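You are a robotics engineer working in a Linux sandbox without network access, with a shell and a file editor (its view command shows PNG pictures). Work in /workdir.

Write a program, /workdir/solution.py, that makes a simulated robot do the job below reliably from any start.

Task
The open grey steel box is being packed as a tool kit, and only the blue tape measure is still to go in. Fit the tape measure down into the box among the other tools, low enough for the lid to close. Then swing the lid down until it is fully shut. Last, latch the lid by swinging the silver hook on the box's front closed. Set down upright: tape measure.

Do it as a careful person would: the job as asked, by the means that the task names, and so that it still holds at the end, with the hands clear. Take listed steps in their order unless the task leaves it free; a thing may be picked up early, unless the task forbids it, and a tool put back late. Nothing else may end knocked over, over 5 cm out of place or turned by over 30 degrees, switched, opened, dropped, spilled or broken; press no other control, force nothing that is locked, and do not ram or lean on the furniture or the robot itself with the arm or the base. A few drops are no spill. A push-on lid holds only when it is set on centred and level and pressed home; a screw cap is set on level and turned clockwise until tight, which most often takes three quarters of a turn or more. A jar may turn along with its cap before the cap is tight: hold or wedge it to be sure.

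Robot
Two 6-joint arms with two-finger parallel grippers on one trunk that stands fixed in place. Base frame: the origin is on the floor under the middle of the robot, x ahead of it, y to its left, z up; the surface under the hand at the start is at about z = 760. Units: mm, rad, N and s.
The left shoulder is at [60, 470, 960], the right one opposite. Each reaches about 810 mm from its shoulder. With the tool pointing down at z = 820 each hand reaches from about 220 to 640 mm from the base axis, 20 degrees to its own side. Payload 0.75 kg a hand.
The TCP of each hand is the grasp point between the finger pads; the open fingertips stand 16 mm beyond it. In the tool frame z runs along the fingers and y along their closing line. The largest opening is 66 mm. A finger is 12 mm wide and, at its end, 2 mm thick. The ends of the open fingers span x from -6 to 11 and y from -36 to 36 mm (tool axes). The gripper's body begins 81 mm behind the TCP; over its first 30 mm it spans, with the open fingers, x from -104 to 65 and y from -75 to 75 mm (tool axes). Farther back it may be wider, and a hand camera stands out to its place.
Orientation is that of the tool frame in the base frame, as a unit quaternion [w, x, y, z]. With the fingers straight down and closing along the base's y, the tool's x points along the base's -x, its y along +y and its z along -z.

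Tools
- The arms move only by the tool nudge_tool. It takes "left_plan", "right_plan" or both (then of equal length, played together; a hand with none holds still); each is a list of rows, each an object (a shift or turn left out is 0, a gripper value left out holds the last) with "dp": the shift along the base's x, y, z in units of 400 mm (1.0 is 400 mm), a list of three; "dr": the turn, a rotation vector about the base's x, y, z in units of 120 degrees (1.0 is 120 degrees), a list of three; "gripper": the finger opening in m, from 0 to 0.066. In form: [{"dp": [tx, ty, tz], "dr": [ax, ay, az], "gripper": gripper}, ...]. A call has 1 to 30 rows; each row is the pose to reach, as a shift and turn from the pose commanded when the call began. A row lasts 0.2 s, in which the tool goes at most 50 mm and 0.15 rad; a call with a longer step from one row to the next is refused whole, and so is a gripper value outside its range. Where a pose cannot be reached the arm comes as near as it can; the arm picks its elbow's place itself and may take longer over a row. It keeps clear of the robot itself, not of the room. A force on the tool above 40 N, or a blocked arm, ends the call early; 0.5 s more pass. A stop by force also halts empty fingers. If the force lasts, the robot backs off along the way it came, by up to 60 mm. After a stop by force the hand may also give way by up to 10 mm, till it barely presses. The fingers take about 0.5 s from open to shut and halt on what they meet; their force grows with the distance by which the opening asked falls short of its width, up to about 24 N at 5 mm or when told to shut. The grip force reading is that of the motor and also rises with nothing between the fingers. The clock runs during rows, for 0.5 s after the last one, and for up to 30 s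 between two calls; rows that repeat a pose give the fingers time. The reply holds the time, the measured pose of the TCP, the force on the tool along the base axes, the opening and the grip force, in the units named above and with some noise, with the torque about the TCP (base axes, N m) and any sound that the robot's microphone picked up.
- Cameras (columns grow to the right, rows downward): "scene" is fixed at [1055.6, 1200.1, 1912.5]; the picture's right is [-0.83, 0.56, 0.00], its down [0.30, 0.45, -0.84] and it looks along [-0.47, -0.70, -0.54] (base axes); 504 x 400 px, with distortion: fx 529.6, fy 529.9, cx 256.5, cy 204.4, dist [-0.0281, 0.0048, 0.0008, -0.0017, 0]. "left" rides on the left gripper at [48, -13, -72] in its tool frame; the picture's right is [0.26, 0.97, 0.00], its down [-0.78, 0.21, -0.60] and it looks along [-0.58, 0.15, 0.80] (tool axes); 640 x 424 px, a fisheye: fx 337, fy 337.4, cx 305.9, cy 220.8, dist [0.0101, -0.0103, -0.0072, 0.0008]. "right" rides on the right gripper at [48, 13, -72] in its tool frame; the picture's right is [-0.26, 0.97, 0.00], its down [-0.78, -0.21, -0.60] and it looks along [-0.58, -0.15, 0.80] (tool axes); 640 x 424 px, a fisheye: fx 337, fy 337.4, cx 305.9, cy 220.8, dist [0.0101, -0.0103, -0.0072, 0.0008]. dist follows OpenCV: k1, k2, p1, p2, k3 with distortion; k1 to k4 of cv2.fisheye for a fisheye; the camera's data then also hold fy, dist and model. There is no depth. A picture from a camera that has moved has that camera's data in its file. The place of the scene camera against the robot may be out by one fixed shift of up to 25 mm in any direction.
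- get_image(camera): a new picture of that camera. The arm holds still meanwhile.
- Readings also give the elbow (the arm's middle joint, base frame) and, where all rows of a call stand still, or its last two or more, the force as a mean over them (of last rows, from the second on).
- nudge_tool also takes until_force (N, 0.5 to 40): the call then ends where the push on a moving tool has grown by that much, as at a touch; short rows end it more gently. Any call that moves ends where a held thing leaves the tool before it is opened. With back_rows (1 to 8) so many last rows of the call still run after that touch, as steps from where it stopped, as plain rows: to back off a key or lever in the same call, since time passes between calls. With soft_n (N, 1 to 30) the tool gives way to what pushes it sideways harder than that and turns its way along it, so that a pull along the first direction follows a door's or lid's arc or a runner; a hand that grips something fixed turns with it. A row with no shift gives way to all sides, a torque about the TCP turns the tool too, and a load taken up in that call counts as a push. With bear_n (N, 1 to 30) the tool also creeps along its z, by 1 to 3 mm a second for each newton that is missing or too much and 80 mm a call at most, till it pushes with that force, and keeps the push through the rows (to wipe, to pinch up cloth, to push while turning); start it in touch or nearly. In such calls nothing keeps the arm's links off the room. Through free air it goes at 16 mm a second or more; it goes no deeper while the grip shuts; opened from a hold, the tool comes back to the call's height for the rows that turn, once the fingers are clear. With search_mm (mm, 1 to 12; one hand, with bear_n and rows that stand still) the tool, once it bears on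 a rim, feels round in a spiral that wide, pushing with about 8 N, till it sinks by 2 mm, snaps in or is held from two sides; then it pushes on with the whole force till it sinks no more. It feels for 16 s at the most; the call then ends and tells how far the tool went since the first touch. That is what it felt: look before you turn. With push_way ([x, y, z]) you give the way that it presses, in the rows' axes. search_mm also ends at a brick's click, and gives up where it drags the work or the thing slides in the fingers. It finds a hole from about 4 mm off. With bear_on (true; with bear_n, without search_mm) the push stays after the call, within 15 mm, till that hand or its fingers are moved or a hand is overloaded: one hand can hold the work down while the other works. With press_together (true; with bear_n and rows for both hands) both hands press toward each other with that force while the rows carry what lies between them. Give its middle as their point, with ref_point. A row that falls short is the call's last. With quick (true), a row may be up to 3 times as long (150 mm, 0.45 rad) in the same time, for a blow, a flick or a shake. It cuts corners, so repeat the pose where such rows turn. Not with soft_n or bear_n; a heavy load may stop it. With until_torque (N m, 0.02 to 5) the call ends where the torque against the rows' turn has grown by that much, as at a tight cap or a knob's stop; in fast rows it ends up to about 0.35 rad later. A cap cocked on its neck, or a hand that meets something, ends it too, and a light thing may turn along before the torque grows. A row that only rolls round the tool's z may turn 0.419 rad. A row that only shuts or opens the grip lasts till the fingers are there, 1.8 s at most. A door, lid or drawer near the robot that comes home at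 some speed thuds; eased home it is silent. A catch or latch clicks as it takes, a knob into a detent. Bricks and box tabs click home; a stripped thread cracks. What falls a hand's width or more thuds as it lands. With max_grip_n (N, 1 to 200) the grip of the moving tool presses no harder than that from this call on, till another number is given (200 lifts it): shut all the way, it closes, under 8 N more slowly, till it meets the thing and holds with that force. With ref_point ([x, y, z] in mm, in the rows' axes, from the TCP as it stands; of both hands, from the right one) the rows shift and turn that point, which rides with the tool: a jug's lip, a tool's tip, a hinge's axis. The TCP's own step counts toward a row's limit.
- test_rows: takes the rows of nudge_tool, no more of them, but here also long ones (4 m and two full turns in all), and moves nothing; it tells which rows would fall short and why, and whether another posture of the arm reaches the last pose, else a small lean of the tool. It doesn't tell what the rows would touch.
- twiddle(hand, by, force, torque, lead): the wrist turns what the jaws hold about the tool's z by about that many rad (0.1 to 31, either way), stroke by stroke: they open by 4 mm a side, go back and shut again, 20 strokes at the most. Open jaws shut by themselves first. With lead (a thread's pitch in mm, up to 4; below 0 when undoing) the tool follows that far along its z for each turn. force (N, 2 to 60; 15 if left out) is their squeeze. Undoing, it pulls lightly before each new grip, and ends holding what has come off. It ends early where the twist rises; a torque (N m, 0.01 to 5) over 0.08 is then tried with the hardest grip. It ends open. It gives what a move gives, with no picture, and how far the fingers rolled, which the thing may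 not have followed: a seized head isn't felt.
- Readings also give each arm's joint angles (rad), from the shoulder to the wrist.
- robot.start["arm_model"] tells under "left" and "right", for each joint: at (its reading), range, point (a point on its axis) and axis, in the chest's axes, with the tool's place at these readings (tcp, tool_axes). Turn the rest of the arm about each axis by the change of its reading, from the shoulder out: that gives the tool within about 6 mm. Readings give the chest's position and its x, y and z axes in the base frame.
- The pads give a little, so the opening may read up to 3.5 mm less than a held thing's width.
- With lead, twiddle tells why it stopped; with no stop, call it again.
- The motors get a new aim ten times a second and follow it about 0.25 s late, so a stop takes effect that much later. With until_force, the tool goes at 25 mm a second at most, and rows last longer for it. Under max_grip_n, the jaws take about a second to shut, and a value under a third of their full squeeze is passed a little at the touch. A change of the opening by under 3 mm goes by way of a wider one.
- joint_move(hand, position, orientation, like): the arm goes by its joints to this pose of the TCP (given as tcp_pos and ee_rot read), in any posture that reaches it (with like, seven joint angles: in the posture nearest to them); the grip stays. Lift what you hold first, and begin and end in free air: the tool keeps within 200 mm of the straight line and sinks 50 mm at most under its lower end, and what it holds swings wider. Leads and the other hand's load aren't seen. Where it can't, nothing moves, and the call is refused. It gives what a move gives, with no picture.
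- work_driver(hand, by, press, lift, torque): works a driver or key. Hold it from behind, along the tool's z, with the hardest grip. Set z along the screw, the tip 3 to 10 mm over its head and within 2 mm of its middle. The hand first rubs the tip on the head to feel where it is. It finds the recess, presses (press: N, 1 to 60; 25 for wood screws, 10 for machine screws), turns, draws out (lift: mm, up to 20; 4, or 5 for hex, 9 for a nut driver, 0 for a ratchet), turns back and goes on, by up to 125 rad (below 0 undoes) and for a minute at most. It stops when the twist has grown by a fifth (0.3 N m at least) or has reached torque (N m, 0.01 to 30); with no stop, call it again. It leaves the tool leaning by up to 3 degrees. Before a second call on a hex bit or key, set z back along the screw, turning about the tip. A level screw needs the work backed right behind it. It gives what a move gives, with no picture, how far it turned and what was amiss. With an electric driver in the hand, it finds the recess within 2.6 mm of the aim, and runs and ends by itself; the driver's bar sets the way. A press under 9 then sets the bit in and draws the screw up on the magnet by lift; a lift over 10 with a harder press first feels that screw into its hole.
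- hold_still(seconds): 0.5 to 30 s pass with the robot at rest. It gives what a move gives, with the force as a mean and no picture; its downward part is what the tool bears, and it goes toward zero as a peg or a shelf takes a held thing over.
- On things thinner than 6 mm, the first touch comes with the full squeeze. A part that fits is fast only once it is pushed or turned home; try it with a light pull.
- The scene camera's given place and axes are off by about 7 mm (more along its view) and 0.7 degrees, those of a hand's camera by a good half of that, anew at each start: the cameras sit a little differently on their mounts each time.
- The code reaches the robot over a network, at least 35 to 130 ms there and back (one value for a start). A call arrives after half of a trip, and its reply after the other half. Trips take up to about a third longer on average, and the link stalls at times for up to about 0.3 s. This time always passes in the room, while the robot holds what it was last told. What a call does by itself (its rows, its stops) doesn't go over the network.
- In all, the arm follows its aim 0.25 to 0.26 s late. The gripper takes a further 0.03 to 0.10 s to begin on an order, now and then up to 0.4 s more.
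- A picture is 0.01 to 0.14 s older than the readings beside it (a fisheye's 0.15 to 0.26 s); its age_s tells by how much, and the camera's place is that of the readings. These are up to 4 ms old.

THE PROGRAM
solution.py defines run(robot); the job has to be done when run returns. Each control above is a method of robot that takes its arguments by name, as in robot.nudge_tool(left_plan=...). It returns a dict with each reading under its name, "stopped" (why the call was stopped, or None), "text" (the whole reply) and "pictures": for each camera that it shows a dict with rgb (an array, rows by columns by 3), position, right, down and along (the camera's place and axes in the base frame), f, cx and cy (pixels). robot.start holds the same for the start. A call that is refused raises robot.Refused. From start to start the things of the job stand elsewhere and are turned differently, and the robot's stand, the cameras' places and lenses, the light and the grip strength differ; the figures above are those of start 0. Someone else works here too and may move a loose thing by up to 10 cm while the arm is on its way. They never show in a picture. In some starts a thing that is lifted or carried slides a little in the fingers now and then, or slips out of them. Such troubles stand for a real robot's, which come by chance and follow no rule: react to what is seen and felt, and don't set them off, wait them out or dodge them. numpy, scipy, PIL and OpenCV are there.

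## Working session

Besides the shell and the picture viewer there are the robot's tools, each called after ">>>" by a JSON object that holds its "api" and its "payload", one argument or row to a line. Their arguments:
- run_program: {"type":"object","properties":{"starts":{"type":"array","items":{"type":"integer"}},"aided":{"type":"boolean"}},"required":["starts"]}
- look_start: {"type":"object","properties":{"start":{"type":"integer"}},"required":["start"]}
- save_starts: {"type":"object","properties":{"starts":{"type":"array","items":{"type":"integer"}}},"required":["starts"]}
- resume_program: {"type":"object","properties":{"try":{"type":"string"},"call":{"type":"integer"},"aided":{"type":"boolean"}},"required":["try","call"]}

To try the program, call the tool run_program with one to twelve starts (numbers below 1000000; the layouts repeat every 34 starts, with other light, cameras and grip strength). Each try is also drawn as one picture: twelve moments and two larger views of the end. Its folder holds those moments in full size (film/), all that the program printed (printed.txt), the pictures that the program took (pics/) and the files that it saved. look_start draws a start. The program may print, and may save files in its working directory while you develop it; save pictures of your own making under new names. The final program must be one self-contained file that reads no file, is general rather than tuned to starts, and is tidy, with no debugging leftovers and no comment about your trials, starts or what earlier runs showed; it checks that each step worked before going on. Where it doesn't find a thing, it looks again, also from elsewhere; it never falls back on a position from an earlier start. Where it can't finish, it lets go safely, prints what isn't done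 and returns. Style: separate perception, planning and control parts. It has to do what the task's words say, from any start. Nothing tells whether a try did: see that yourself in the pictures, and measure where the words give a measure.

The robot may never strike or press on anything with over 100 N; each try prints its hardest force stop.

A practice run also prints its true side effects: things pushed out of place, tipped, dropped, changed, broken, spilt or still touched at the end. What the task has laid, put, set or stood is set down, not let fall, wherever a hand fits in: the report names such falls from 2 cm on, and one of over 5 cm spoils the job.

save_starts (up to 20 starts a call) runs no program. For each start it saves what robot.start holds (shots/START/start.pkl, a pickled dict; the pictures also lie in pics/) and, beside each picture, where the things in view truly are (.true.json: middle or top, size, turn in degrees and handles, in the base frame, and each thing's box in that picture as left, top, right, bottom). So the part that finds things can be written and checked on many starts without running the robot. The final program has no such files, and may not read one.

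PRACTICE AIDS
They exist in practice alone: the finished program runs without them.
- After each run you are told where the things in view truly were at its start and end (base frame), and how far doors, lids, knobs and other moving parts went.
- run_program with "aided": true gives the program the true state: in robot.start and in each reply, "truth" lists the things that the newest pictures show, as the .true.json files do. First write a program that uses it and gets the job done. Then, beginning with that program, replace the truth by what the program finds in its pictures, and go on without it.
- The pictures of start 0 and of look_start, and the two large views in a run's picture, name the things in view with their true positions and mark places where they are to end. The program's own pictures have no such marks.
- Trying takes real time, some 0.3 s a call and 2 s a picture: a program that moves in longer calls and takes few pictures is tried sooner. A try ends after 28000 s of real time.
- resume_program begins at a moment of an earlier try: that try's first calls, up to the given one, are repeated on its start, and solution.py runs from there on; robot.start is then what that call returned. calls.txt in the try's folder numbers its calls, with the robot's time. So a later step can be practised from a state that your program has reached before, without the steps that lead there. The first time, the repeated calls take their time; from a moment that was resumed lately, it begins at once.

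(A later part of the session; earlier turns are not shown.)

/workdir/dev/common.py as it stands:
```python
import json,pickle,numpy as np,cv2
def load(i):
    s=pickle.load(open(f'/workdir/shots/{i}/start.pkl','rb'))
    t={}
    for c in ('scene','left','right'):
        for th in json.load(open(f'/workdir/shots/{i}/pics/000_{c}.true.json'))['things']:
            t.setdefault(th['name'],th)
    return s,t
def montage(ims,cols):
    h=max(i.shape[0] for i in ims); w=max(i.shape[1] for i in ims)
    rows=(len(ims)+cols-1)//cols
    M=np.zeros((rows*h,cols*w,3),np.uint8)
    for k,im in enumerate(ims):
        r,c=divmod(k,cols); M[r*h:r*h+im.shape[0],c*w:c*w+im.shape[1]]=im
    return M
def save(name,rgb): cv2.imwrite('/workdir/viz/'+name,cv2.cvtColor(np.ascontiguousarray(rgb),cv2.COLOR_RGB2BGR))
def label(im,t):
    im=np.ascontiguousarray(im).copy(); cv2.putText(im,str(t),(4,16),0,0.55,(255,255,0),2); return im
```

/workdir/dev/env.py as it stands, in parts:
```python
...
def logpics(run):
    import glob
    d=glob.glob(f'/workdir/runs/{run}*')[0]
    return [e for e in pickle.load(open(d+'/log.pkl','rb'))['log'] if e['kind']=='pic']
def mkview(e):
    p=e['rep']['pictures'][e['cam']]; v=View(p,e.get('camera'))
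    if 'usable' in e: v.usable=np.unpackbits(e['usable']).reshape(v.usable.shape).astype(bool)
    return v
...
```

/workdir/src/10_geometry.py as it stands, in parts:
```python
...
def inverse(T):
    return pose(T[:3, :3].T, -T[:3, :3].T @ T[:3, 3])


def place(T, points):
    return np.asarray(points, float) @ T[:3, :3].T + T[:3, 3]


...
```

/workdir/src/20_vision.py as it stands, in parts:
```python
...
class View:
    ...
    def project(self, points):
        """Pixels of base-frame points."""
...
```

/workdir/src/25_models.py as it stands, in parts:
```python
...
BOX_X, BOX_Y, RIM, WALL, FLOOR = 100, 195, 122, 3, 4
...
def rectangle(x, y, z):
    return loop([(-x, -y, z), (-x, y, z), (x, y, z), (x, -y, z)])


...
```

```bash
cd /workdir; cat src/40_planning.py src/50_control.py
```

```text
# ----------------------------------------------------------------------------
# Planning
# ----------------------------------------------------------------------------

DOWN = np.diag([-1.0, 1, -1])
GRIP_HEIGHT = 52
RELEASE_OPENING = 40
FORK_RADIUS, FORK_OPENING, WEDGE = 165, 36, 25
FORK_POSTURE = np.array([0.2, 0.7, 1.2, 1.6, 1.4, 1.4])
PUSH_POSTURE = np.array([1.2, 0.2, 2.0, -1.0, 0.8, 2.0])
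OWN_BODY = [Block(np.eye(4), (-300, -600, 0), (178, 600, 840)), Block(np.eye(4), (-70, -70, 0), (70, 70, 1700)),
            Block(np.eye(4), (-20, 390, 0), (140, 550, 1000)), Block(np.eye(4), (-20, -550, 0), (140, -390, 1000))]


def obstacles(box, lid_angle):
    return [block._replace(frame=box @ block.frame) for block in box_blocks(lid_angle)] + OWN_BODY


def clearance(poses, body, blocks):
    points = np.vstack([place(T, body) for T in poses])
    return min(block.distance(points).min() for block in blocks)


def backed(T, distance):
    """A tool pose drawn back along its fingers."""
    return shifted(T, -distance * T[:3, 2])


def leaned(arm, T, pivot=None, axis=None):
    """The pose itself, or else its least lean about a pivot, that the arm reaches."""
    pivot = T[:3, 3] if pivot is None else pivot
    axis = np.cross(T[:3, 3] - arm.shoulder, Z) if axis is None else axis
    for lean in sorted(range(-36, 37, 3), key=abs):
        candidate = hinged(axis, pivot, lean) @ T
        if arm.joints_for(candidate, arm.posture_for(candidate)) is not None:
            return candidate
    raise Trouble(f"a pose is out of the {arm.side} arm's reach")


def along_box(arm, box):
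    """Fingers down and closing across the box, the camera looking along it from the arm's side."""
    return box[:3, :3] @ turn(Z, -90 * arm.sign) @ DOWN


def vantage(arm, point, rotation, distance):
    """A pose from which the camera sees a point at this distance, just ahead of the fingertips."""
    sight = arm.mount[:3, 3] + distance * unit((-0.3, 0.08 * arm.sign, 1))
    return leaned(arm, pose(rotation, point - rotation @ sight), point)


def plan_route(arm, goal, blocks):
    """Joint angles to pass on the way to a goal: none if that is clear, else raised ones."""
    body = arm.body()
    ends = clearance([arm.pose, arm.pose_at(goal)], body, blocks)
    best = (-np.inf, None)
    for first, second in ((0, 0), (0.2, 0), (0, 0.2), (0.2, 0.2), (0.45, 0), (0, 0.45), (0.45, 0.45)):
        stops = [q - lift * np.eye(6)[1] for q, lift in ((arm.q, first), (goal, second)) if lift] + [goal]
        path = np.vstack([np.linspace(a, b, 16) for a, b in zip([arm.q] + stops, stops)])
        room = clearance([arm.pose_at(q) for q in path], body, blocks)
        if room > min(30, ends - 3):
            return stops
        best = max(best, (room, stops), key=lambda entry: entry[0])
    if best[0] < 5:
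        raise Trouble(f"there is no clear way for the {arm.side} arm")
    return best[1]


def plan_spot(arm, box, room):
    """The place on the box's floor with most room for the tape measure and the fingers, and that room."""
    spots = lattice((-60, -150, FLOOR), (60, 150, FLOOR), 2)
    foot = lattice((-TAPE_WIDTH / 2, -TAPE_LENGTH / 2, 0), (TAPE_WIDTH / 2, TAPE_LENGTH / 2, 0), 8)
    beside_hand = BOX_X - WALL - np.abs(spots[:, 0]) - finger_points(RELEASE_OPENING)[:, 1].max()
    margins = np.minimum(room(spots[:, None] + foot).min(1), beside_hand + 2)
    reach = np.linalg.norm(place(box, spots) - arm.shoulder, axis=1)
    best = np.argmax(np.minimum(margins, 15) - 0.01 * reach - 0.1 * np.maximum(reach - 590, 0))
    return spots[best], margins[best]


def plan_grasp(arm, tape, blocks):
    """The grasp across the tape measure's sides with most room: its pose and the opening for it."""
    case = Block(tape, (-TAPE_LENGTH / 2, -17, 0), (TAPE_LENGTH / 2, 17, TAPE_HEIGHT - 2))
    options = []
    for flip, lean, aside, along, opening in product((0, 180), (0, -8, 8, -16, 16, -24, 24), (0, -3, 3, -6, 6),
                                                     (0, -8, 8), (FULL_OPENING, 58, 51, 45)):
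        T = tape @ pose(turn(X, lean) @ turn(Z, flip) @ DOWN, (along, aside, GRIP_HEIGHT))
        roll = abs(arm.posture_for(T)[5])
        options.append((0.17 * abs(lean) + 0.1 * abs(aside) + 0.1 * abs(along) + 0.5 * roll, T, opening))
    best = (-6, None, None)
    for cost, T, opening in sorted(options, key=lambda option: option[0]):
        fingers, approach = finger_points(opening), [backed(T, distance) for distance in (0, 15, 40, 90)]
        merit = min(12, clearance(approach, fingers, [case]) + 1) - cost
        for body in (fingers, PALM):
            if merit > best[0]:
                merit = min(merit, clearance(approach, body, blocks) - cost)
        if merit > best[0] and all(arm.joints_for(U, arm.posture_for(U)) is not None for U in approach[::2]):
            best = (merit, T, opening)
    note('grasp merit', best[0], best[2], None if best[1] is None else inverse(tape) @ best[1])
    if best[1] is None:
        raise Trouble("there is no room for the fingers around the tape measure")
    return best[1:]


def hold_over(arm, box, foot):
    """The hand's pose that holds the tape measure along the box, its foot at a point of the box's frame."""
    tape = box @ pose(turn(Z, 90), foot)
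    if tape[:3, 0] @ along_box(arm, box) @ arm.held[:3, 0] < 0:
        tape = tape @ pose(turn(Z, 180))
    return leaned(arm, tape @ inverse(arm.held), axis=box[:3, 0])


def fork_pose(box, angle, depth, opening, pitch=0):
    """The left hand astride the lid's left side: its lower finger `depth` under it, sloping down by `pitch`."""
    rotation = turn(X, pitch) @ axes(-Y, -X)
    edge = np.array([LID_HINGE[0] - FORK_RADIUS, BOX_Y, LID_LOW])
    return box @ lid_frame(angle) @ pose(rotation, edge - rotation @ (0, opening / 2, 16 - depth))


def hook_push(box, rotation, entry, overshoot):
    """Poses that set the lower fingertip under the hook's tab, lift it and carry it over to the pin."""
    track = [(-36, entry), (-35.5, 90), (-34, 100), (-31, 110), (-25, 119), (-18, 124), (-13 + overshoot, 127)]
    return [box @ pose(rotation, (-116, y, z) - rotation @ (2.5, -FULL_OPENING / 2, 16)) for y, z in track]


def plan_push(arm, box):
    """The right hand's turn (in the box's frame) whose pad faces upward most, and how low it enters."""
    fingers, blocks, options = finger_points(FULL_OPENING), box_blocks(0), []
    for bearing, pitch, roll in product(range(25, 66, 5), range(35, 66, 5), (0, -5, -10, -15)):
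        rotation = axes(turn(Z, bearing) @ turn(Y, pitch) @ X, -X) @ turn(Z, roll)
        poses = hook_push(np.eye(4), rotation, 74, 5)[::3]
        room = min(clearance(poses, fingers, blocks), clearance(poses, PALM, blocks) - 8, 10)
        slope = np.degrees(np.arctan2(rotation[2, 1], rotation[1, 1]))
        for entry in (74, 78, 82):
            above = min(clearance(hook_push(box, rotation, entry, 5)[:1], np.vstack([fingers, PALM]), OWN_BODY), 13)
            if room > 4 and above > -3:
                options.append((slope + 2 * (room + above) - entry, rotation, entry))
    best = (-np.inf, None, None)
    for merit, rotation, entry in sorted(options, key=lambda option: -option[0]):
        if merit > best[0]:
            poses = hook_push(box, rotation, entry, 5)[::3]
            postures = [arm.joints_for(T, PUSH_POSTURE) for T in [backed(poses[0], 130), *poses]]
            if all(q is not None for q in postures):
                merit -= 80 * max(max(0.45 - q[4], 0) + max(q[5] - 2.6, 0) for q in postures)
                best = max(best, (merit, rotation, entry), key=lambda option: option[0])
    if best[1] is None:
        raise Trouble("there is no room for the hand at the hook")
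    return best[1:]


# ----------------------------------------------------------------------------
# Control
# ----------------------------------------------------------------------------

FAST, STEADY, GENTLE, SLOW = 42, 25, 12, 8  # mm per row


class Arm:
    """One arm and its camera. Its poses are the readings, corrected by what the camera has shown."""

    def __init__(self, robot, side):
        self.robot, self.side = robot, side
        self.sign = 1 if side == "left" else -1
        start = robot.start
        chest = pose(np.transpose(start["chest axes"]), start["chest position"])
        self.chain = Kinematics(start["arm_model"][side], chest)
        self.shoulder = self.chain.points[1]
        self.error = np.zeros(6)
        self.lead = np.zeros(6)
        self.sag = np.zeros(6)
        self.seen_box = False
        self._note(start)
        self.home = self.q
        self.mount = calibrate_mount(start["pictures"][side], self.read, self.opening)
        self.held = None
        self.asked = FULL_OPENING
        self.trail = []

    def _note(self, reply):
        w, x, y, z = reply[f"{self.side}_ee_rot"]
        self.read = pose(Rotation.from_quat([x, y, z, w]).as_matrix(), reply[f"{self.side}_tcp_pos"])
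        angles = np.array(reply[f"{self.side}_joint angles"])[self.chain.used]
        self.q = self.chain.solve(self.read, angles)[0]
        self.opening = reply[f"{self.side}_grip_width"]

    @property
    def pose(self):
        return offset(self.read, self.error)

    def pose_at(self, q):
        return offset(self.chain.forward(q)[0], self.error)

    def posture_for(self, target):
        """Rough joint angles for a pose with the fingers pointing down."""
        way = target[:3, 3] - self.shoulder
        bearing = np.arctan2(way[1], way[0])
        roll = (np.arctan2(-target[1, 0], -target[0, 0]) - bearing + np.pi) % (2 * np.pi) - np.pi
        return np.array([-bearing * self.sign, 0.2, 1.7, 0, 1.2, roll * self.sign])

    def joints_for(self, target, seed=None):
        """Joint angles for a pose, clear of the limits and of full stretch, or None."""
        q, miss = self.chain.solve(offset(target, -self.error), self.q if seed is None else seed, margin=0.03)
        return q if miss < 0.5 and q[2] > 0.6 else None

    def look(self):
        view = View(self.robot.get_image(camera=self.side)["pictures"][self.side], self.pose @ self.mount)
        for hull in finger_hulls(self.opening):
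            view.ignore(place(self.pose, hull))
        return view

    def body(self):
        """Points of the hand and of what it holds, in the tool frame."""
        load = [] if self.held is None else [place(self.held, TAPE_BULK)]
        return np.vstack([PALM, finger_points(self.opening), *load])

    def grip(self, opening):
        self._note(self.robot.nudge_tool(**{f"{self.side}_plan": [{"gripper": opening / 1000}] * 2}))
        self.asked = opening
        self.trail.append((self.q, opening))

    def holds(self):
        return self.held is not None and self.opening > TAPE_WIDTH - 8

    def mark(self):
        """Note this as the safe place to go back to."""
        self.trail = [(self.q, self.asked)]

    def retrace(self):
        """Undo the moves and grips made since the mark, the last one first."""
        for opening, steps in groupby(self.trail[::-1], key=lambda step: step[1]):
            self.grip(opening)
            self.run([q for q, _ in steps])
        self.mark()

    def _friction(self, q):
        """The angle by which each joint's command has to lead before the joint moves."""
        reach = np.linalg.norm((self.chain.forward(q)[0][:3, 3] - self.shoulder)[:2])
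        return np.radians([0.16, 0.25 + 0.0022 * reach, 0.52, 0.28, 0.28, 0.15])

    def _commands(self, path):
        """Joint commands that lead a path by the friction, in steps that a row allows."""
        q, lead = self.q, self.lead
        commands = [q + lead]
        for goal in path:
            way = np.sign(goal - q) * (np.abs(goal - q) > 3e-4)
            lead = lead + way * np.maximum(0.8 * self._friction(goal) - way * (lead - self.sag), 0)
            for command in ([q + lead] if len(commands) == 1 else []) + [goal + lead]:
                step = difference(self.chain.forward(command)[0], self.chain.forward(commands[-1])[0])
                commands += list(np.linspace(commands[-1], command, rows_for(step, 46) + 1)[1:])
            q = goal
        return commands

    def run(self, path):
        """Follow joint angles."""
        before, commands = self.q, self._commands(path)
        for first in range(0, len(commands) - 1, 30):
            begin, *poses = (self.chain.forward(q)[0] for q in commands[first:first + 31])
            rows = [{"dp": (d[:3] / 400).tolist(), "dr": (d[3:] / np.radians(120)).tolist()}
                    for d in (difference(T, begin) for T in poses)]
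            reply = self.robot.nudge_tool(**{f"{self.side}_plan": rows})
            self._note(reply)
            if reply["stopped"]:
                self.lead = np.zeros(6)
                self.trail += [(q, self.asked) for q in path[:np.linalg.norm(path - self.q, axis=1).argmin()]]
                if "left the tool" in reply["stopped"]:
                    raise Lost("the tape measure slipped out of the fingers")
                raise Trouble(f"the {self.side} arm was stopped: {reply['stopped']}")
        self.trail += [(q, self.asked) for q in path]
        self.lead = commands[-1] - self.q
        friction, way = self._friction(self.q), np.sign(self.q - before)
        slid = (np.abs(self.q - before) > 0.004) & (way * (path[-1] - [before, *path][-2]) > 0)
        self.sag = np.where(slid, self.lead - way * friction,
                            np.clip(self.sag, self.lead - friction, self.lead + friction))

    def follow(self, targets, pace=STEADY):
        """Go through poses on straight lines."""
        T, q, path = self.pose, self.q, []
        for target in targets:
            step = difference(target, T)
            count = rows_for(step, pace)
            for k in range(1, count + 1):
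                q, miss = self.chain.solve(offset(offset(T, step * k / count), -self.error), q, margin=0.02)
                if miss > 8:
                    raise Trouble(f"a pose is out of the {self.side} arm's reach")
                path.append(q)
            T = target
        self.run(path)

    def swing(self, goal, pace=FAST):
        """Go to joint angles through free air."""
        poses = [self.chain.forward(q)[0] for q in np.linspace(self.q, goal, 9)]
        count = max(rows_for(8 * difference(b, a), pace) for a, b in zip(poses, poses[1:]))
        self.run(np.linspace(self.q, goal, count + 1)[1:])

    def settle(self, target, tolerance=1.2):
        """Take out what friction has left of the way to a pose in free air."""
        for _ in range(3):
            if apart(target, self.pose) < tolerance:
                break
            self.follow([target], SLOW)

    def creep(self, way, limit, step=2.5):
        """Go on in small steps until the tool stays behind, and ease off; tells whether that came within the limit."""
        start, stalls, sag = self.pose, 0, self.sag
        while stalls < 2:
            gone = difference(self.pose, start)[:3] @ way
            if gone > limit:
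                return False
            self.follow([shifted(start, way * (gone + step))], SLOW)
            progress = difference(self.pose, start)[:3] @ way - gone
            stalls = stalls + 1 if progress < 0.3 * step else 0
            sag = self.sag if progress > 0.7 * step else sag
            note('creep', difference(self.pose, start))
        self.sag = sag
        self.follow([shifted(self.pose, -0.6 * way)], SLOW)
        return True


def rows_for(step, pace):
    return int(max(np.linalg.norm(step[:3]), 330 * np.linalg.norm(step[3:])) / pace) + 1
```

```bash
cd /workdir; cat src/60_task.py
```

```text
# ----------------------------------------------------------------------------
# The job
# ----------------------------------------------------------------------------

class Job:
    def __init__(self, robot):
        self.robot = robot
        self.left, self.right = Arm(robot, "left"), Arm(robot, "right")
        self.box = None
        self.box_in_scene = None
        self.box_surveyed = False
        self.lid = LID_OPEN

    # Looking and moving

    def scene(self):
        return View(self.robot.get_image(camera="scene")["pictures"]["scene"])

    def locate_box(self):
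        for _ in range(3):
            self.box = self.box_in_scene = find_box(self.scene(), self.lid)
            if self.box is not None:
                note('box', self.box)
                return
        raise Trouble("the box was not found")

    def watch_box(self):
        """Follow the box if the scene camera shows that it has been moved."""
        moved = track_box(self.scene(), self.box_in_scene, self.lid)
        if moved is not None:
            self.box = offset(self.box, difference(moved, self.box_in_scene))
            self.box_in_scene = moved
            self.left.seen_box = self.right.seen_box = False

    def align(self, arm, view, doubt, hook=None):
        """Correct the box's place and the hand's turn by a hand's picture; tells whether it shows the box."""
        around = copy(view)
        if arm.held is not None:
            around.ignore(place(arm.pose @ arm.held, TAPE_BULK[::3]))
        doubt, trials = (doubt, 5000) if arm.seen_box else (spread(15, 3.5), 20000)
        fit = box_model(self.lid, hook).fit(around, self.box, doubt, arm.pose[:3, 3], trials)
        shown = fit.share > 0.42 and fit.matched > 35
        if shown:
            hand = inverse(fit.pose) @ arm.pose
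            if not self.box_surveyed:
                self.box = shifted(self.box, arm.read[:3, 3] - place(self.box, hand[:3, 3]))
            arm.error = difference(self.box @ hand, arm.read)
            arm.seen_box = True
            view.camera = arm.pose @ arm.mount
        note('sight', fit.share, int(fit.matched), self.box, arm.error, log=dict(camera=view.camera, box=self.box, lid=self.lid, tool=arm.pose))
        return shown

    def sight(self, arm, doubt=spread(4, 1.2), hook=None):
        view = arm.look()
        self.align(arm, view, doubt, hook)
        return view

    def travel(self, arm, target, seed=None, pace=FAST):
        goal = arm.joints_for(target, arm.posture_for(target) if seed is None else seed)
        if goal is None:
            raise Trouble(f"a pose is out of the {arm.side} arm's reach")
        self.travel_to(arm, goal, pace)

    def travel_to(self, arm, goal, pace=FAST):
        things = Block(self.box, (-500, -900, -50), (500, 900, TAPE_HEIGHT))
        for stop in plan_route(arm, goal, obstacles(self.box, self.lid) + [things]):
            arm.swing(stop, pace)
        if arm.held is None:
            arm.mark()

    def approach(self, arm, target, seed=None, pace=FAST, hook=None):
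        """Go to a pose that depends on the box, until the hand's picture shows that it is there."""
        for lift in (0, 0, 15, 30, 0):
            self.travel(arm, shifted(target(), lift * Z), seed, pace)
            self.watch_box()
            view = arm.look()
            if not self.align(arm, view, spread(7, 2.5), hook):
                arm.seen_box = False
            elif apart(arm.pose, target()) < 35 + lift:
                return view
        raise Trouble(f"the {arm.side} hand's camera does not show the box where it is expected")

    def vantage(self, arm, point, distance):
        return vantage(arm, place(self.box, point), along_box(arm, self.box), distance)

    def view_of(self, arm, point, distance):
        """Look along the box at a point given in its frame."""
        self.travel(arm, self.vantage(arm, point, distance))
        return self.sight(arm, spread(6, 2))

    # The tape measure

    def choose_spot(self, arm):
        for x, y, distance in ((-45, 110, 330), (-30, 80, 290), (0, 20, 360), (30, 110, 330)):
            view = self.approach(arm, lambda: self.vantage(arm, (x, y, FLOOR), distance))
            spot, margin = plan_spot(arm, self.box, floor_room(view, self.box))
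            note('spot', spot, margin)
            if margin > 4:
                return spot
        raise Trouble("no free place was found in the box")

    def tape_on_table(self, view):
        outside = copy(view)
        for block in box_blocks(self.lid):
            outside.ignore(place(self.box @ block.frame, list(product(*zip(block.low, block.high)))))
        found = find_tape(outside, self.box[2, 3])
        return None if found is None else levelled(found)

    def search_tape(self, arm):
        for x, y, distance in ((-20, 330, 400), (-20, 470, 400), (-110, 260, 330), (80, 260, 330), (0, 600, 400)):
            tape = self.tape_on_table(self.view_of(arm, (x, y, TAPE_HUB[2]), distance))
            if tape is not None:
                return tape
        raise Trouble("the tape measure was not found")

    def follow_tape(self, arm, tape):
        view = self.sight(arm)
        found = track_tape(view, tape, spread((6, 6, 2), (1, 1, 5)))
        return self.tape_on_table(view) if found is None else levelled(found)

    def reach_tape(self, arm, tape):
        """Bring the open fingers around the tape measure, looking again on the way; returns its pose."""
        for _ in range(5):
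            grasp, opening = plan_grasp(arm, tape, obstacles(self.box, self.lid))
            grip = inverse(tape) @ grasp
            self.travel(arm, leaned(arm, backed(grasp, 100), grasp[:3, 3]))
            arm.grip(opening)
            for standoff in (42, 0):
                seen = self.follow_tape(arm, tape)
                if seen is None or apart(seen, tape) > 14:
                    break
                tape = seen
                arm.settle(backed(tape @ grip, 42))
                if standoff == 0:
                    arm.follow([tape @ grip], SLOW)
                    note('at grasp', difference(arm.pose, tape @ grip))
                    return tape
            arm.retrace()
            tape = self.search_tape(arm) if seen is None else seen
        raise Trouble("the tape measure kept moving")

    def check_hold(self, arm, view):
        """Update how the tape measure sits in the fingers."""
        if not arm.holds():
            raise Lost("the tape measure is not in the fingers")
        in_hand = copy(view)
        in_hand.camera = arm.mount
        found = track_tape(in_hand, arm.held, spread((4, 1, 4), (1, 7, 1)))
        if found is not None:
            arm.held = found
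        note('held', place(arm.held, TAPE_HUB), np.degrees(np.arctan2(arm.held[0, 2], -arm.held[2, 2])), arm.opening)

    def pick_tape(self, arm):
        tape = self.reach_tape(arm, self.search_tape(arm))
        arm.grip(0)
        hub = place(inverse(arm.pose) @ tape, TAPE_HUB) * (1, 0, 1)
        upright = axes(-Z, np.sign(arm.pose[:3, 0] @ tape[:3, 0]) * X)
        arm.held = pose(upright, hub - upright @ TAPE_HUB)
        arm.follow([backed(arm.pose, 15)], SLOW)
        self.check_hold(arm, arm.look())
        arm.follow([backed(arm.pose, 50), leaned(arm, shifted(backed(arm.pose, 50), 85 * Z))])

    def place_tape(self, arm, spot):
        def above(height):
            return hold_over(arm, self.box, spot + height * Z)

        self.check_hold(arm, self.approach(arm, lambda: above(RIM + 22), pace=STEADY))
        for height in (RIM + 12, RIM - 20, 55, 10):
            arm.follow([above(height)], GENTLE)
            arm.settle(above(height), 2.5)
            note('above', height, difference(arm.pose, above(height)))
            if 10 < height < RIM:
                self.check_hold(arm, self.sight(arm))
        if not arm.creep(-Z, 20):
            raise Trouble("the tape measure did not meet the box's floor")
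        tape = arm.pose @ arm.held
        note('down', inverse(self.box) @ tape)
        if not arm.holds():
            raise Lost("the tape measure is not in the fingers")
        arm.grip(RELEASE_OPENING)

    def rise(self, arm):
        """Take the empty hand up until it is clear of the box."""
        arm.held = None
        start = arm.pose
        lift = max(self.box[2, 3] + RIM + 60 - start[2, 3], 0)
        arm.mark()
        if lift > 35:
            arm.follow([backed(start, 35), leaned(arm, shifted(start, lift * Z), axis=self.box[:3, 0])], GENTLE)
        arm.grip(FULL_OPENING)
        arm.mark()

    def stands_in_box(self, arm, spot):
        for distance in (260, 330):
            view = self.view_of(arm, spot + TAPE_HUB[2] * Z, distance)
            inside = copy(view)
            inside.usable = view.usable & view.outline(place(self.box, [edge.a for edge in rectangle(BOX_X, BOX_Y, RIM)]))
            found = find_tape(inside, self.box[2, 3] + FLOOR)
            if found is not None:
                note('stands', inverse(self.box) @ found, tr())
                return True
        return False

    def pack_tape(self):
        arm = self.left
        self.locate_box()
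        spot = self.choose_spot(arm)
        for _ in range(6):
            try:
                self.pick_tape(arm)
                self.place_tape(arm, spot)
            except Lost as mishap:
                print(f"Looking again: {mishap}.")
            over_box = (np.abs(place(inverse(self.box), arm.pose[:3, 3])[:2]) < (BOX_X + 40, BOX_Y + 20)).all()
            self.rise(arm)
            if over_box and self.stands_in_box(arm, spot):
                self.box_surveyed = True
                return
        raise Trouble("the tape measure kept slipping")

    # The lid

    def swing_lid(self, arm):
        """Take the lid between the fingers at its side and lower it until it is just ajar."""
        astride = LID_OPEN - 7.5
        self.approach(arm, lambda: fork_pose(self.box, astride, -70, FULL_OPENING), FORK_POSTURE)
        arm.settle(fork_pose(self.box, astride, -25, FULL_OPENING), 3)
        self.sight(arm)
        arm.follow([fork_pose(self.box, astride, 30, FULL_OPENING)], GENTLE)
        arm.grip(FORK_OPENING)
        arm.follow([fork_pose(self.box, angle, 30, FORK_OPENING) for angle in range(100, 50, -4)], GENTLE)
        arm.grip(FULL_OPENING)
        arm.follow([fork_pose(self.box, angle, 32, FULL_OPENING, min(WEDGE, 46 - angle))
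                    for angle in range(46, 13, -4)], GENTLE)
        self.lid = 12
        self.sight(arm, spread(7, 2.5))
        note(tr())

    def ease_lid_home(self, arm):
        """Rest the lower finger on the rim and draw it out, so that the lid slides down its slope."""
        arm.follow([fork_pose(self.box, 8, 24, FULL_OPENING, WEDGE)], SLOW)
        if not arm.creep(-Z, 30):
            raise Trouble("the finger did not meet the box's rim")
        note('rest', place(inverse(self.box) @ arm.pose, (2, 36, 16)), arm.opening)
        outward = self.box[:3, 1]
        arm.follow([shifted(arm.pose, 33 * outward)], 1.5)
        self.lid = 0
        arm.mark()
        arm.follow([shifted(arm.pose, 50 * outward + 30 * Z)], GENTLE)
        arm.mark()

    def shut_lid(self):
        arm = self.left
        self.swing_lid(arm)
        self.ease_lid_home(arm)
        if not lid_is_shut(self.sight(arm), self.box):
            raise Trouble("the lid does not show as shut")
        note(tr())
        self.travel_to(arm, arm.home)

    # The hook

    def latch(self):
        arm, angle = self.right, HOOK_OPEN
        rotation, entry = plan_push(arm, self.box)

        def ready(distance):
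            return backed(hook_push(self.box, rotation, entry, 0)[0], distance)

        self.approach(arm, lambda: ready(130), PUSH_POSTURE, hook=angle)
        for overshoot in (4, 7, 10):
            arm.settle(ready(50), 3)
            self.sight(arm, hook=angle)
            arm.settle(ready(35), 2)
            poses = hook_push(self.box, rotation, entry, overshoot)
            arm.follow(poses[:1], SLOW)
            note('entry', difference(arm.pose, poses[0]), rotation[:, 1], entry)
            arm.follow(poses[1:], 4)
            note('pushed', difference(arm.pose, poses[-1]))
            clear = hook_push(self.box, rotation, entry, -8)[-1]
            arm.follow([clear, backed(clear, 50)], SLOW)
            arm.mark()
            angle = hook_angle(self.sight(arm, hook=0), self.box)
            note(tr())
            if angle is not None and angle <= 2:
                arm.follow([backed(clear, 110)])
                self.travel_to(arm, arm.home)
                return
        raise Trouble("the hook does not show as closed")

    # Giving up

    def let_go(self):
        """Go back the way that led into the work, which also puts a held tape measure back."""
        for arm in (self.left, self.right):
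            try:
                arm.retrace()
            except (Trouble, self.robot.Refused) as trouble:
                print(f"The {arm.side} hand could not go back: {trouble}.")


def run(robot):
    job = Job(robot)
    steps = [(job.pack_tape, "standing the tape measure in the box"), (job.shut_lid, "shutting the lid"),
             (job.latch, "latching the hook")]
    for done, (step, _) in enumerate(steps):
        try:
            step()
        except (Trouble, robot.Refused) as trouble:
            print(f"Stopped: {trouble}. Not done: {', '.join(name for _, name in steps[done:])}.")
            job.let_go()
            return
    print("The tape measure stands in the box, the lid is shut and the hook is closed.")
```

```bash
cd /workdir; cat dev/env.py; cat dev/t22.py; cat dev/wrap.py; cat dev/mk.sh; cat dev/st.py; ls runs; ls runs | wc -l; cat shots/0/pics/*scene.true.json 2>/dev/null | head -120; ls shots/0 shots/0/pics
```

```text
import sys,glob,time; sys.path.insert(0,'/workdir/dev')
from common import *
for _f in sorted(glob.glob('/workdir/src/*.py')): exec(compile(open(_f).read(),_f,'exec'))
def note(*a,**k): pass
np.set_printoptions(suppress=True,precision=2,linewidth=170)
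def true_box(t):
    b=t['safe box']; return pose(turn(Z,b['yaw']+90),(*b['top'][:2],760))
def true_tape(t):
    p=t['tape measure']; return pose(turn(Z,p['yaw']),(*p['centre'][:2],p['foot_top_z'][0]))
def deg(d): return np.r_[d[:3],np.degrees(d[3:])]
def read_pose(s,h):
    w,x,y,z=s[h+'_ee_rot']; return pose(Rotation.from_quat([x,y,z,w]).as_matrix(),s[h+'_tcp_pos'])
def draw(v,M,T,im=None,s=1):
    im=v.rgb.copy() if im is None else im
    if s!=1 and im.shape[1]==v.width: im=cv2.warpAffine(im,np.array([[s,0,0],[0,s,0.]]),(int(v.width*s),int(v.height*s)),flags=cv2.INTER_CUBIC)
    P,uv,n,pol=M.seen(v,T)
    if len(P)==0: return im
    off,w=v.nearest_edges(uv,n,pol,2)
    for p,o,ww in zip(uv,off,w): cv2.circle(im,tuple(np.int32(p*s*16)),16,(0,255,0) if ww>.5 and abs(o)<1.2 else (255,0,0),-1,cv2.LINE_AA,4)
    return im
def crop(im,x0,y0,x1,y1,s,gamma=0.7):
    im=(255*(im/255.)**gamma).astype(np.uint8)
    return cv2.warpAffine(im,np.array([[s,0,-x0*s],[0,s,-y0*s]],float),(int((x1-x0)*s),int((y1-y0)*s)),flags=cv2.INTER_CUBIC)
def logpics(run):
    import glob
    d=glob.glob(f'/workdir/runs/{run}*')[0]
    return [e for e in pickle.load(open(d+'/log.pkl','rb'))['log'] if e['kind']=='pic']
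def mkview(e):
    p=e['rep']['pictures'][e['cam']]; v=View(p,e.get('camera'))
    if 'usable' in e: v.usable=np.unpackbits(e['usable']).reshape(v.usable.shape).astype(bool)
    return v
def things(e):
    t=e['rep'].get('truth') or []; t=t['things'] if isinstance(t,dict) else t
    return {x['name']:x for x in t}
from env import *
ims=[]
for s in (37,45,50):
  P=[e for e in logpics('018_start%d'%s) if e['cam']=='left' and 'box' in e][:2]
  for e in P:
    v=mkview(e); box=e['box']; room=floor_room(v,box)
    xs,ys=np.arange(-100,100,.75),np.arange(-40,195,.75)
    g=np.stack(np.broadcast_arrays(xs[::-1,None],ys[None,::-1],FLOOR),-1).astype(float)
    im=cv2.remap(v.rgb,np.float32(v.project(place(box,g))),None,cv2.INTER_CUBIC); im=(255*(im/255.)**.6).astype(np.uint8)
    im2=im.copy(); im2[room(g)<1]=(im2[room(g)<1]*.5+(127,0,0)).astype(np.uint8); ims+=[np.vstack([im,im2])]
save('a.png',np.hstack(ims))


# ---- development only
import pickle as _pk, traceback as _tb
_run = run
class _Log:
    def __init__(s, r): s._r = r; s.log = []; s.start = r.start; s.Refused = r.Refused; s.truth = r.start.get('truth'); s.n = 0; s.snap = {}
    def __getattr__(s, k):
        f = getattr(s._r, k)
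        def call(**kw):
            if _J: s.snap[s.n] = _state()
            rep = f(**kw); s.n += 1
            if rep.get('truth'): s.truth = rep['truth']
            s.log.append(dict(kind='pic' if k == 'get_image' else 'move', cam=kw.get('camera'), rep=rep, kw=kw, n=s.n))
            if k != 'get_image' and any(w in rep['text'].lower() for w in ('sound', 'heard', 'click', 'thud', 'short')) or rep.get('stopped'):
                _N.append('  [%d] ' % s.n + ' '.join(l for l in rep['text'].split('\n') if not l.startswith(('left_', 'right_', 'chest', 'left joints', 'right joints')))[:260])
            return rep
        return call
_look = Arm.look
def _look2(self):
    v = _look(self); self.robot.log[-1].update(camera=v.camera, tool=self.pose, read=self.read, mount=self.mount, opening=self.opening, usable=np.packbits(v.usable)); return v
Arm.look = _look2
def note(*a, log=None):
    if log: _L.log[-1].update(log)
    def f(x):
        if isinstance(x, np.ndarray):
            if x.shape == (4, 4): x = np.r_[x[:3, 3], heading(x)]
            elif x.shape == (6,): x = np.r_[x[:3], np.degrees(x[3:])]
            return '[' + ' '.join('%.1f' % v for v in x.ravel()) + ']'
        return '%.2f' % x if isinstance(x, (float, np.floating)) else str(x)
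    _N.append(' '.join(['%d:' % _L.n, *map(f, a)]))
_J = []; _N = []; _pr = print
def print(*a, **k): _N.append(' '.join(map(str, a))); _pr(*a, **k)
def _state():
    j = _J[0]
    return _pk.dumps(dict(job={k: v for k, v in vars(j).items() if isinstance(v, (int, float, np.ndarray))}, **{h: {k: v for k, v in vars(getattr(j, h)).items() if k not in ('robot', 'chain', 'trail')} for h in ('left', 'right')}))
_init = Job.__init__
def _init2(self, robot): _init(self, robot); _J[:] = [self]
Job.__init__ = _init2
def resume(robot, name, n):
    import glob
    d = _pk.load(open(glob.glob('/workdir/runs/%s*' % name)[0] + '/log.pkl', 'rb')); robot.start = d['start']; robot.n = n
    j = Job(robot); st = _pk.loads(d['snap'][n]); vars(j).update(st['job']); vars(j.left).update(st['left']); vars(j.right).update(st['right'])
    return j
def tr():
    t = _L.truth or []; t = t['things'] if isinstance(t, dict) else t; t = {x['name']: x for x in t}
    return ' '.join('%s %s' % (k[-4:], t[k].get('now', t[k].get('centre', [0])[:2])) for k in ('steel battery box', 'battery box lid', 'battery box hook') if k in t)
def run(robot):
    global _L
    _L = _Log(robot)
    try: _run(_L)
    except Exception: _tb.print_exc(file=__import__('sys').stdout)
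    finally: open('notes.txt', 'w').write('\n'.join(_N) + '\n'); _pk.dump(dict(start=_L.start, log=_L.log, snap={**_L.snap, **({_L.n: _state()} if _J else {})}), open('log.pkl', 'wb'))
#!/bin/bash
# mk.sh [extra file]: development build
cd /workdir
cat src/*.py "$@" dev/wrap.py > solution.py
python3 -m py_compile solution.py
import pickle,sys,glob,numpy as np
for r in sorted(glob.glob('/workdir/runs/%s*'%sys.argv[1]),key=lambda r:(r.split('_')[0],int(r.split('start')[1]))):
    N=open(r+'/notes.txt').read().split('\n'); d=pickle.load(open(r+'/log.pkl','rb')); out=[]; last=None; held=False; p0=None
    for e in d['log']:
        rep=e['rep']
        if e['kind']=='pic':
            t=rep.get('truth') or []; t=t['things'] if isinstance(t,dict) else t; t={x['name']:x for x in t}
            if 'tape measure' in t:
                c=np.array(t['tape measure']['centre'])
                if not held and (last is None or np.abs(c-last).max()>5): out.append('T%s'%c.astype(int).tolist()); last=c
        elif 'left_plan' in e['kw']:
            w=rep['left_grip_width']
            if not held and 25<w<35 and rep['left_grip_force']>10: held=True; t0=rep['time_s']
            elif held and w<25: held=False; last=None; out.append('SLIP(%.1fs z%d%s)'%(rep['time_s']-t0,rep['left_tcp_pos'][2]-812,' thud' if 'thud' in rep['text'] else ''))
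            elif held and w>36: held=False; out.append('set(%.0fs)'%(rep['time_s']-t0))
    H=[round(float(l.split(']')[0].split()[-1])) for l in N if ': held' in l]
    print(r.split('/')[-1],*out,'held',H,[l[:70] for l in N if l.startswith(('FAIL','Stopped','Traceback'))] or '')
002_start1
004_start0
005_start0
006_start0
007_start1
007_start2
007_start3
007_start4
008_start12
009_start19
010_start0
011_start0
012_start0
013_start0
014_start0
015_start0
016_start0
016_start25
016_start28
016_start5
017_start0
017_start1
017_start14
017_start2
017_start25
017_start28
017_start5
017_start6
018_start37
018_start38
018_start41
018_start42
018_start43
018_start44
018_start45
018_start46
018_start47
018_start49
018_start50
018_start51
40
{"time_s": 0.0, "things": [{"name": "tape measure", "centre": [352.0, 261.0, 793.0], "size": [72.0, 32.0, 67.0], "yaw": 120.0, "tilt": 1, "foot_top_z": [760.0, 827.0], "box": [275, 292, 300, 318]}, {"name": "safe box", "top": [420.0, 0.0, 764.0], "size": [374.0, 184.0], "yaw": -90.0}, {"name": "battery box lid", "centre": [568.0, 1.0, 980.0], "handles": [[593.0, 95.0, 1085.0]], "moves": "turns", "axis": [0.0, 1.0, 0.0], "pivot": [522.0, 0.0, 884.0], "now": 105.0, "shut_open": [0.0, 105.0], "box": [139, 181, 226, 294]}, {"name": "battery box hook", "centre": [311.0, -26.0, 857.0], "handles": [[303.0, -34.0, 856.0]], "moves": "turns", "axis": [1.0, 0.0, 0.0], "pivot": [315.0, 0.0, 855.0], "now": 70.0, "shut_open": [0.0, 70.0]}, {"name": "sanding block", "centre": [400.0, 410.0, 775.0], "size": [110.0, 62.0, 30.0], "yaw": -90.0, "tilt": 0, "foot_top_z": [760.0, 790.0], "box": [285, 326, 327, 366]}]}shots/0:
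pics
start.pkl

shots/0/pics:
000_left.json
000_left.png
000_left.true.json
000_right.json
000_right.png
000_right.true.json
000_scene.json
000_scene.png
000_scene.true.json
```

```bash
cd /workdir/dev; cat > t23.py <<'E'
from env import *
ims=[]
for r in sorted(glob.glob('/workdir/runs/01[78]_*'))[:20]:
  P=[e for e in logpics(r.split('/')[-1]) if e['cam']=='left' and 'box' in e][:1]
  for e in P:
    v=mkview(e); box=e['box']
    xs,ys=np.arange(-100,100,1.),np.arange(-195,195,1.)
    g=np.stack(np.broadcast_arrays(xs[::-1,None],ys[None,::-1],FLOOR),-1).astype(float)
    im=cv2.remap(v.rgb,np.float32(v.project(place(box,g))),None,cv2.INTER_CUBIC); im=(255*(im/255.)**.6).astype(np.uint8)
    im=cv2.putText(im.copy(),r.split('start')[1]+' eye '+str(place(inverse(box),v.camera[:3,3]).astype(int)),(3,14),0,.45,(255,255,0),1)
    ims.append(im)
save('a.png',np.vstack([np.hstack(ims[i:i+4]) for i in range(0,20,4)]))
E
python3 t23.py
```

```text
(no output)
```

View /workdir/viz/a.png

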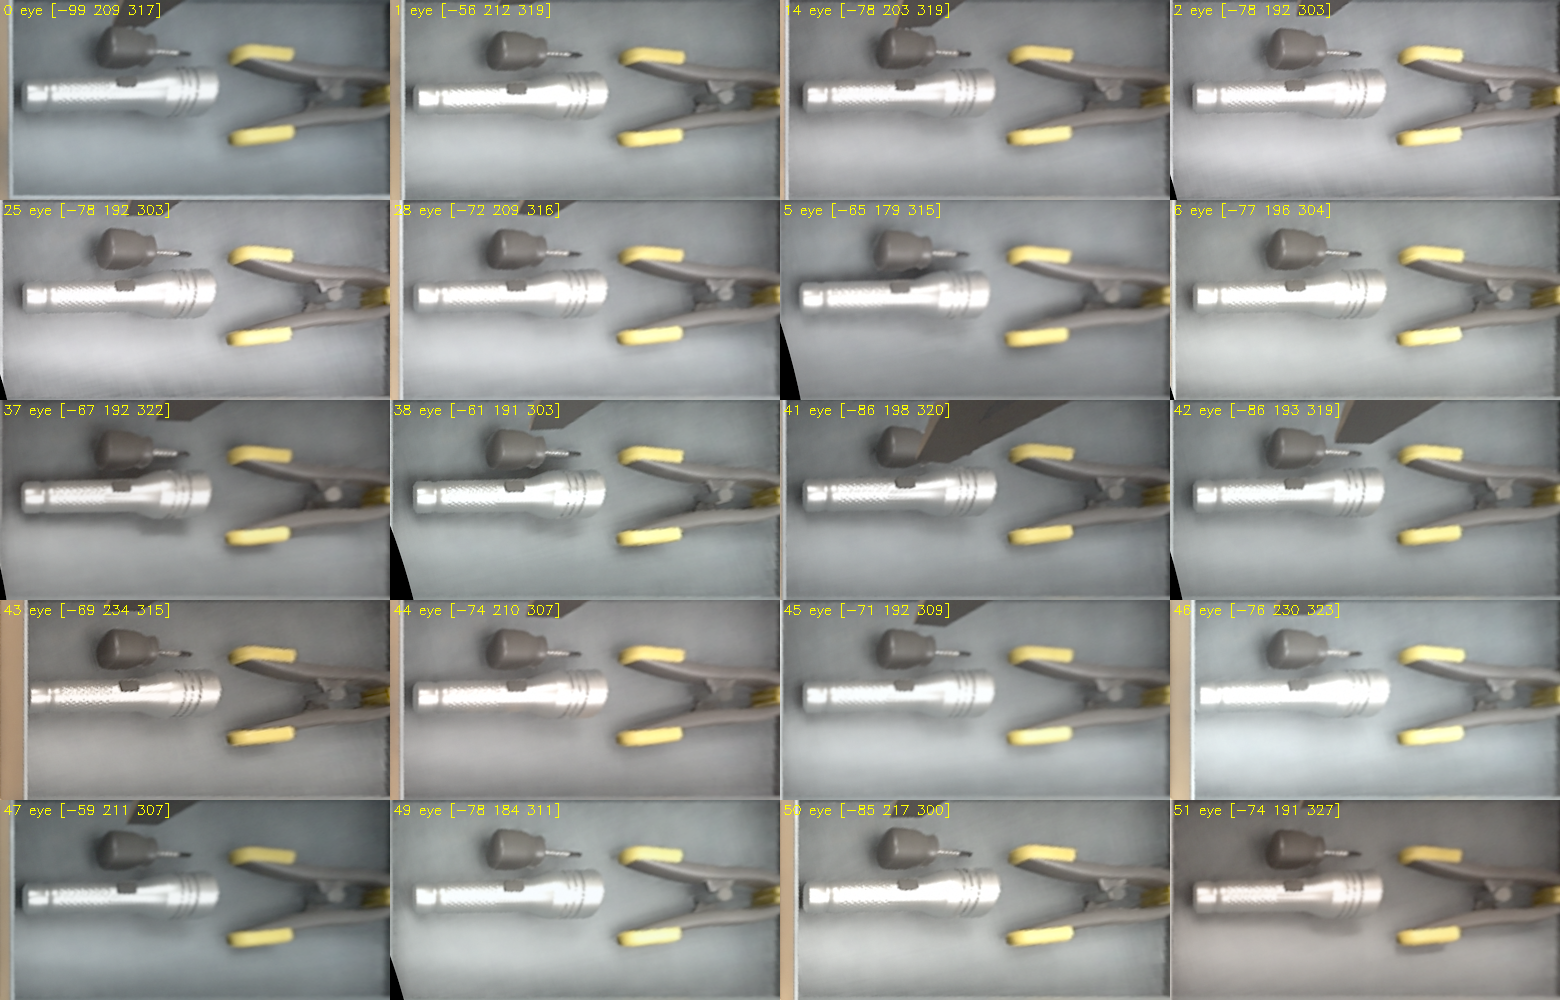

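```bash
cd /workdir/dev; cat > t24.py <<'E'
from env import *
ims=[]
for r in sorted(glob.glob('/workdir/runs/01[78]_*'))[:20]:
  P=[e for e in logpics(r.split('/')[-1]) if e['cam']=='left' and 'box' in e][:1]
  for e in P:
    v=mkview(e); box=e['box']
    xs,ys=np.arange(-100,100,1.),np.arange(-195,195,1.)
    g=np.stack(np.broadcast_arrays(xs[::-1,None],ys[None,::-1],FLOOR+12),-1).astype(float)
    im=cv2.remap(v.log,np.float32(v.project(place(box,g))),None,cv2.INTER_LINEAR)
    im=cv2.GaussianBlur(im,(0,0),1.2)
    c=np.sqrt((cv2.Sobel(im,cv2.CV_32F,1,0,scale=1/8)**2+cv2.Sobel(im,cv2.CV_32F,0,1,scale=1/8)**2).mean(2))
    o=np.zeros(c.shape+(3,),np.uint8); o[c>0.01]=(0,0,160); o[c>0.02]=(0,160,0); o[c>0.035]=(255,160,0); o[c>0.05]=(255,255,255)
    o=cv2.putText(o,r.split('start')[1],(3,14),0,.45,(255,255,0),1)
    cv2.rectangle(o,(195-125-36,100+42-18),(195-125+36,100+42+18),(255,0,255),1)
    ims.append(o)
save('a.png',np.vstack([np.hstack(ims[i:i+4]) for i in range(0,20,4)]))
E
python3 t24.py
```

```text
(no output)
```

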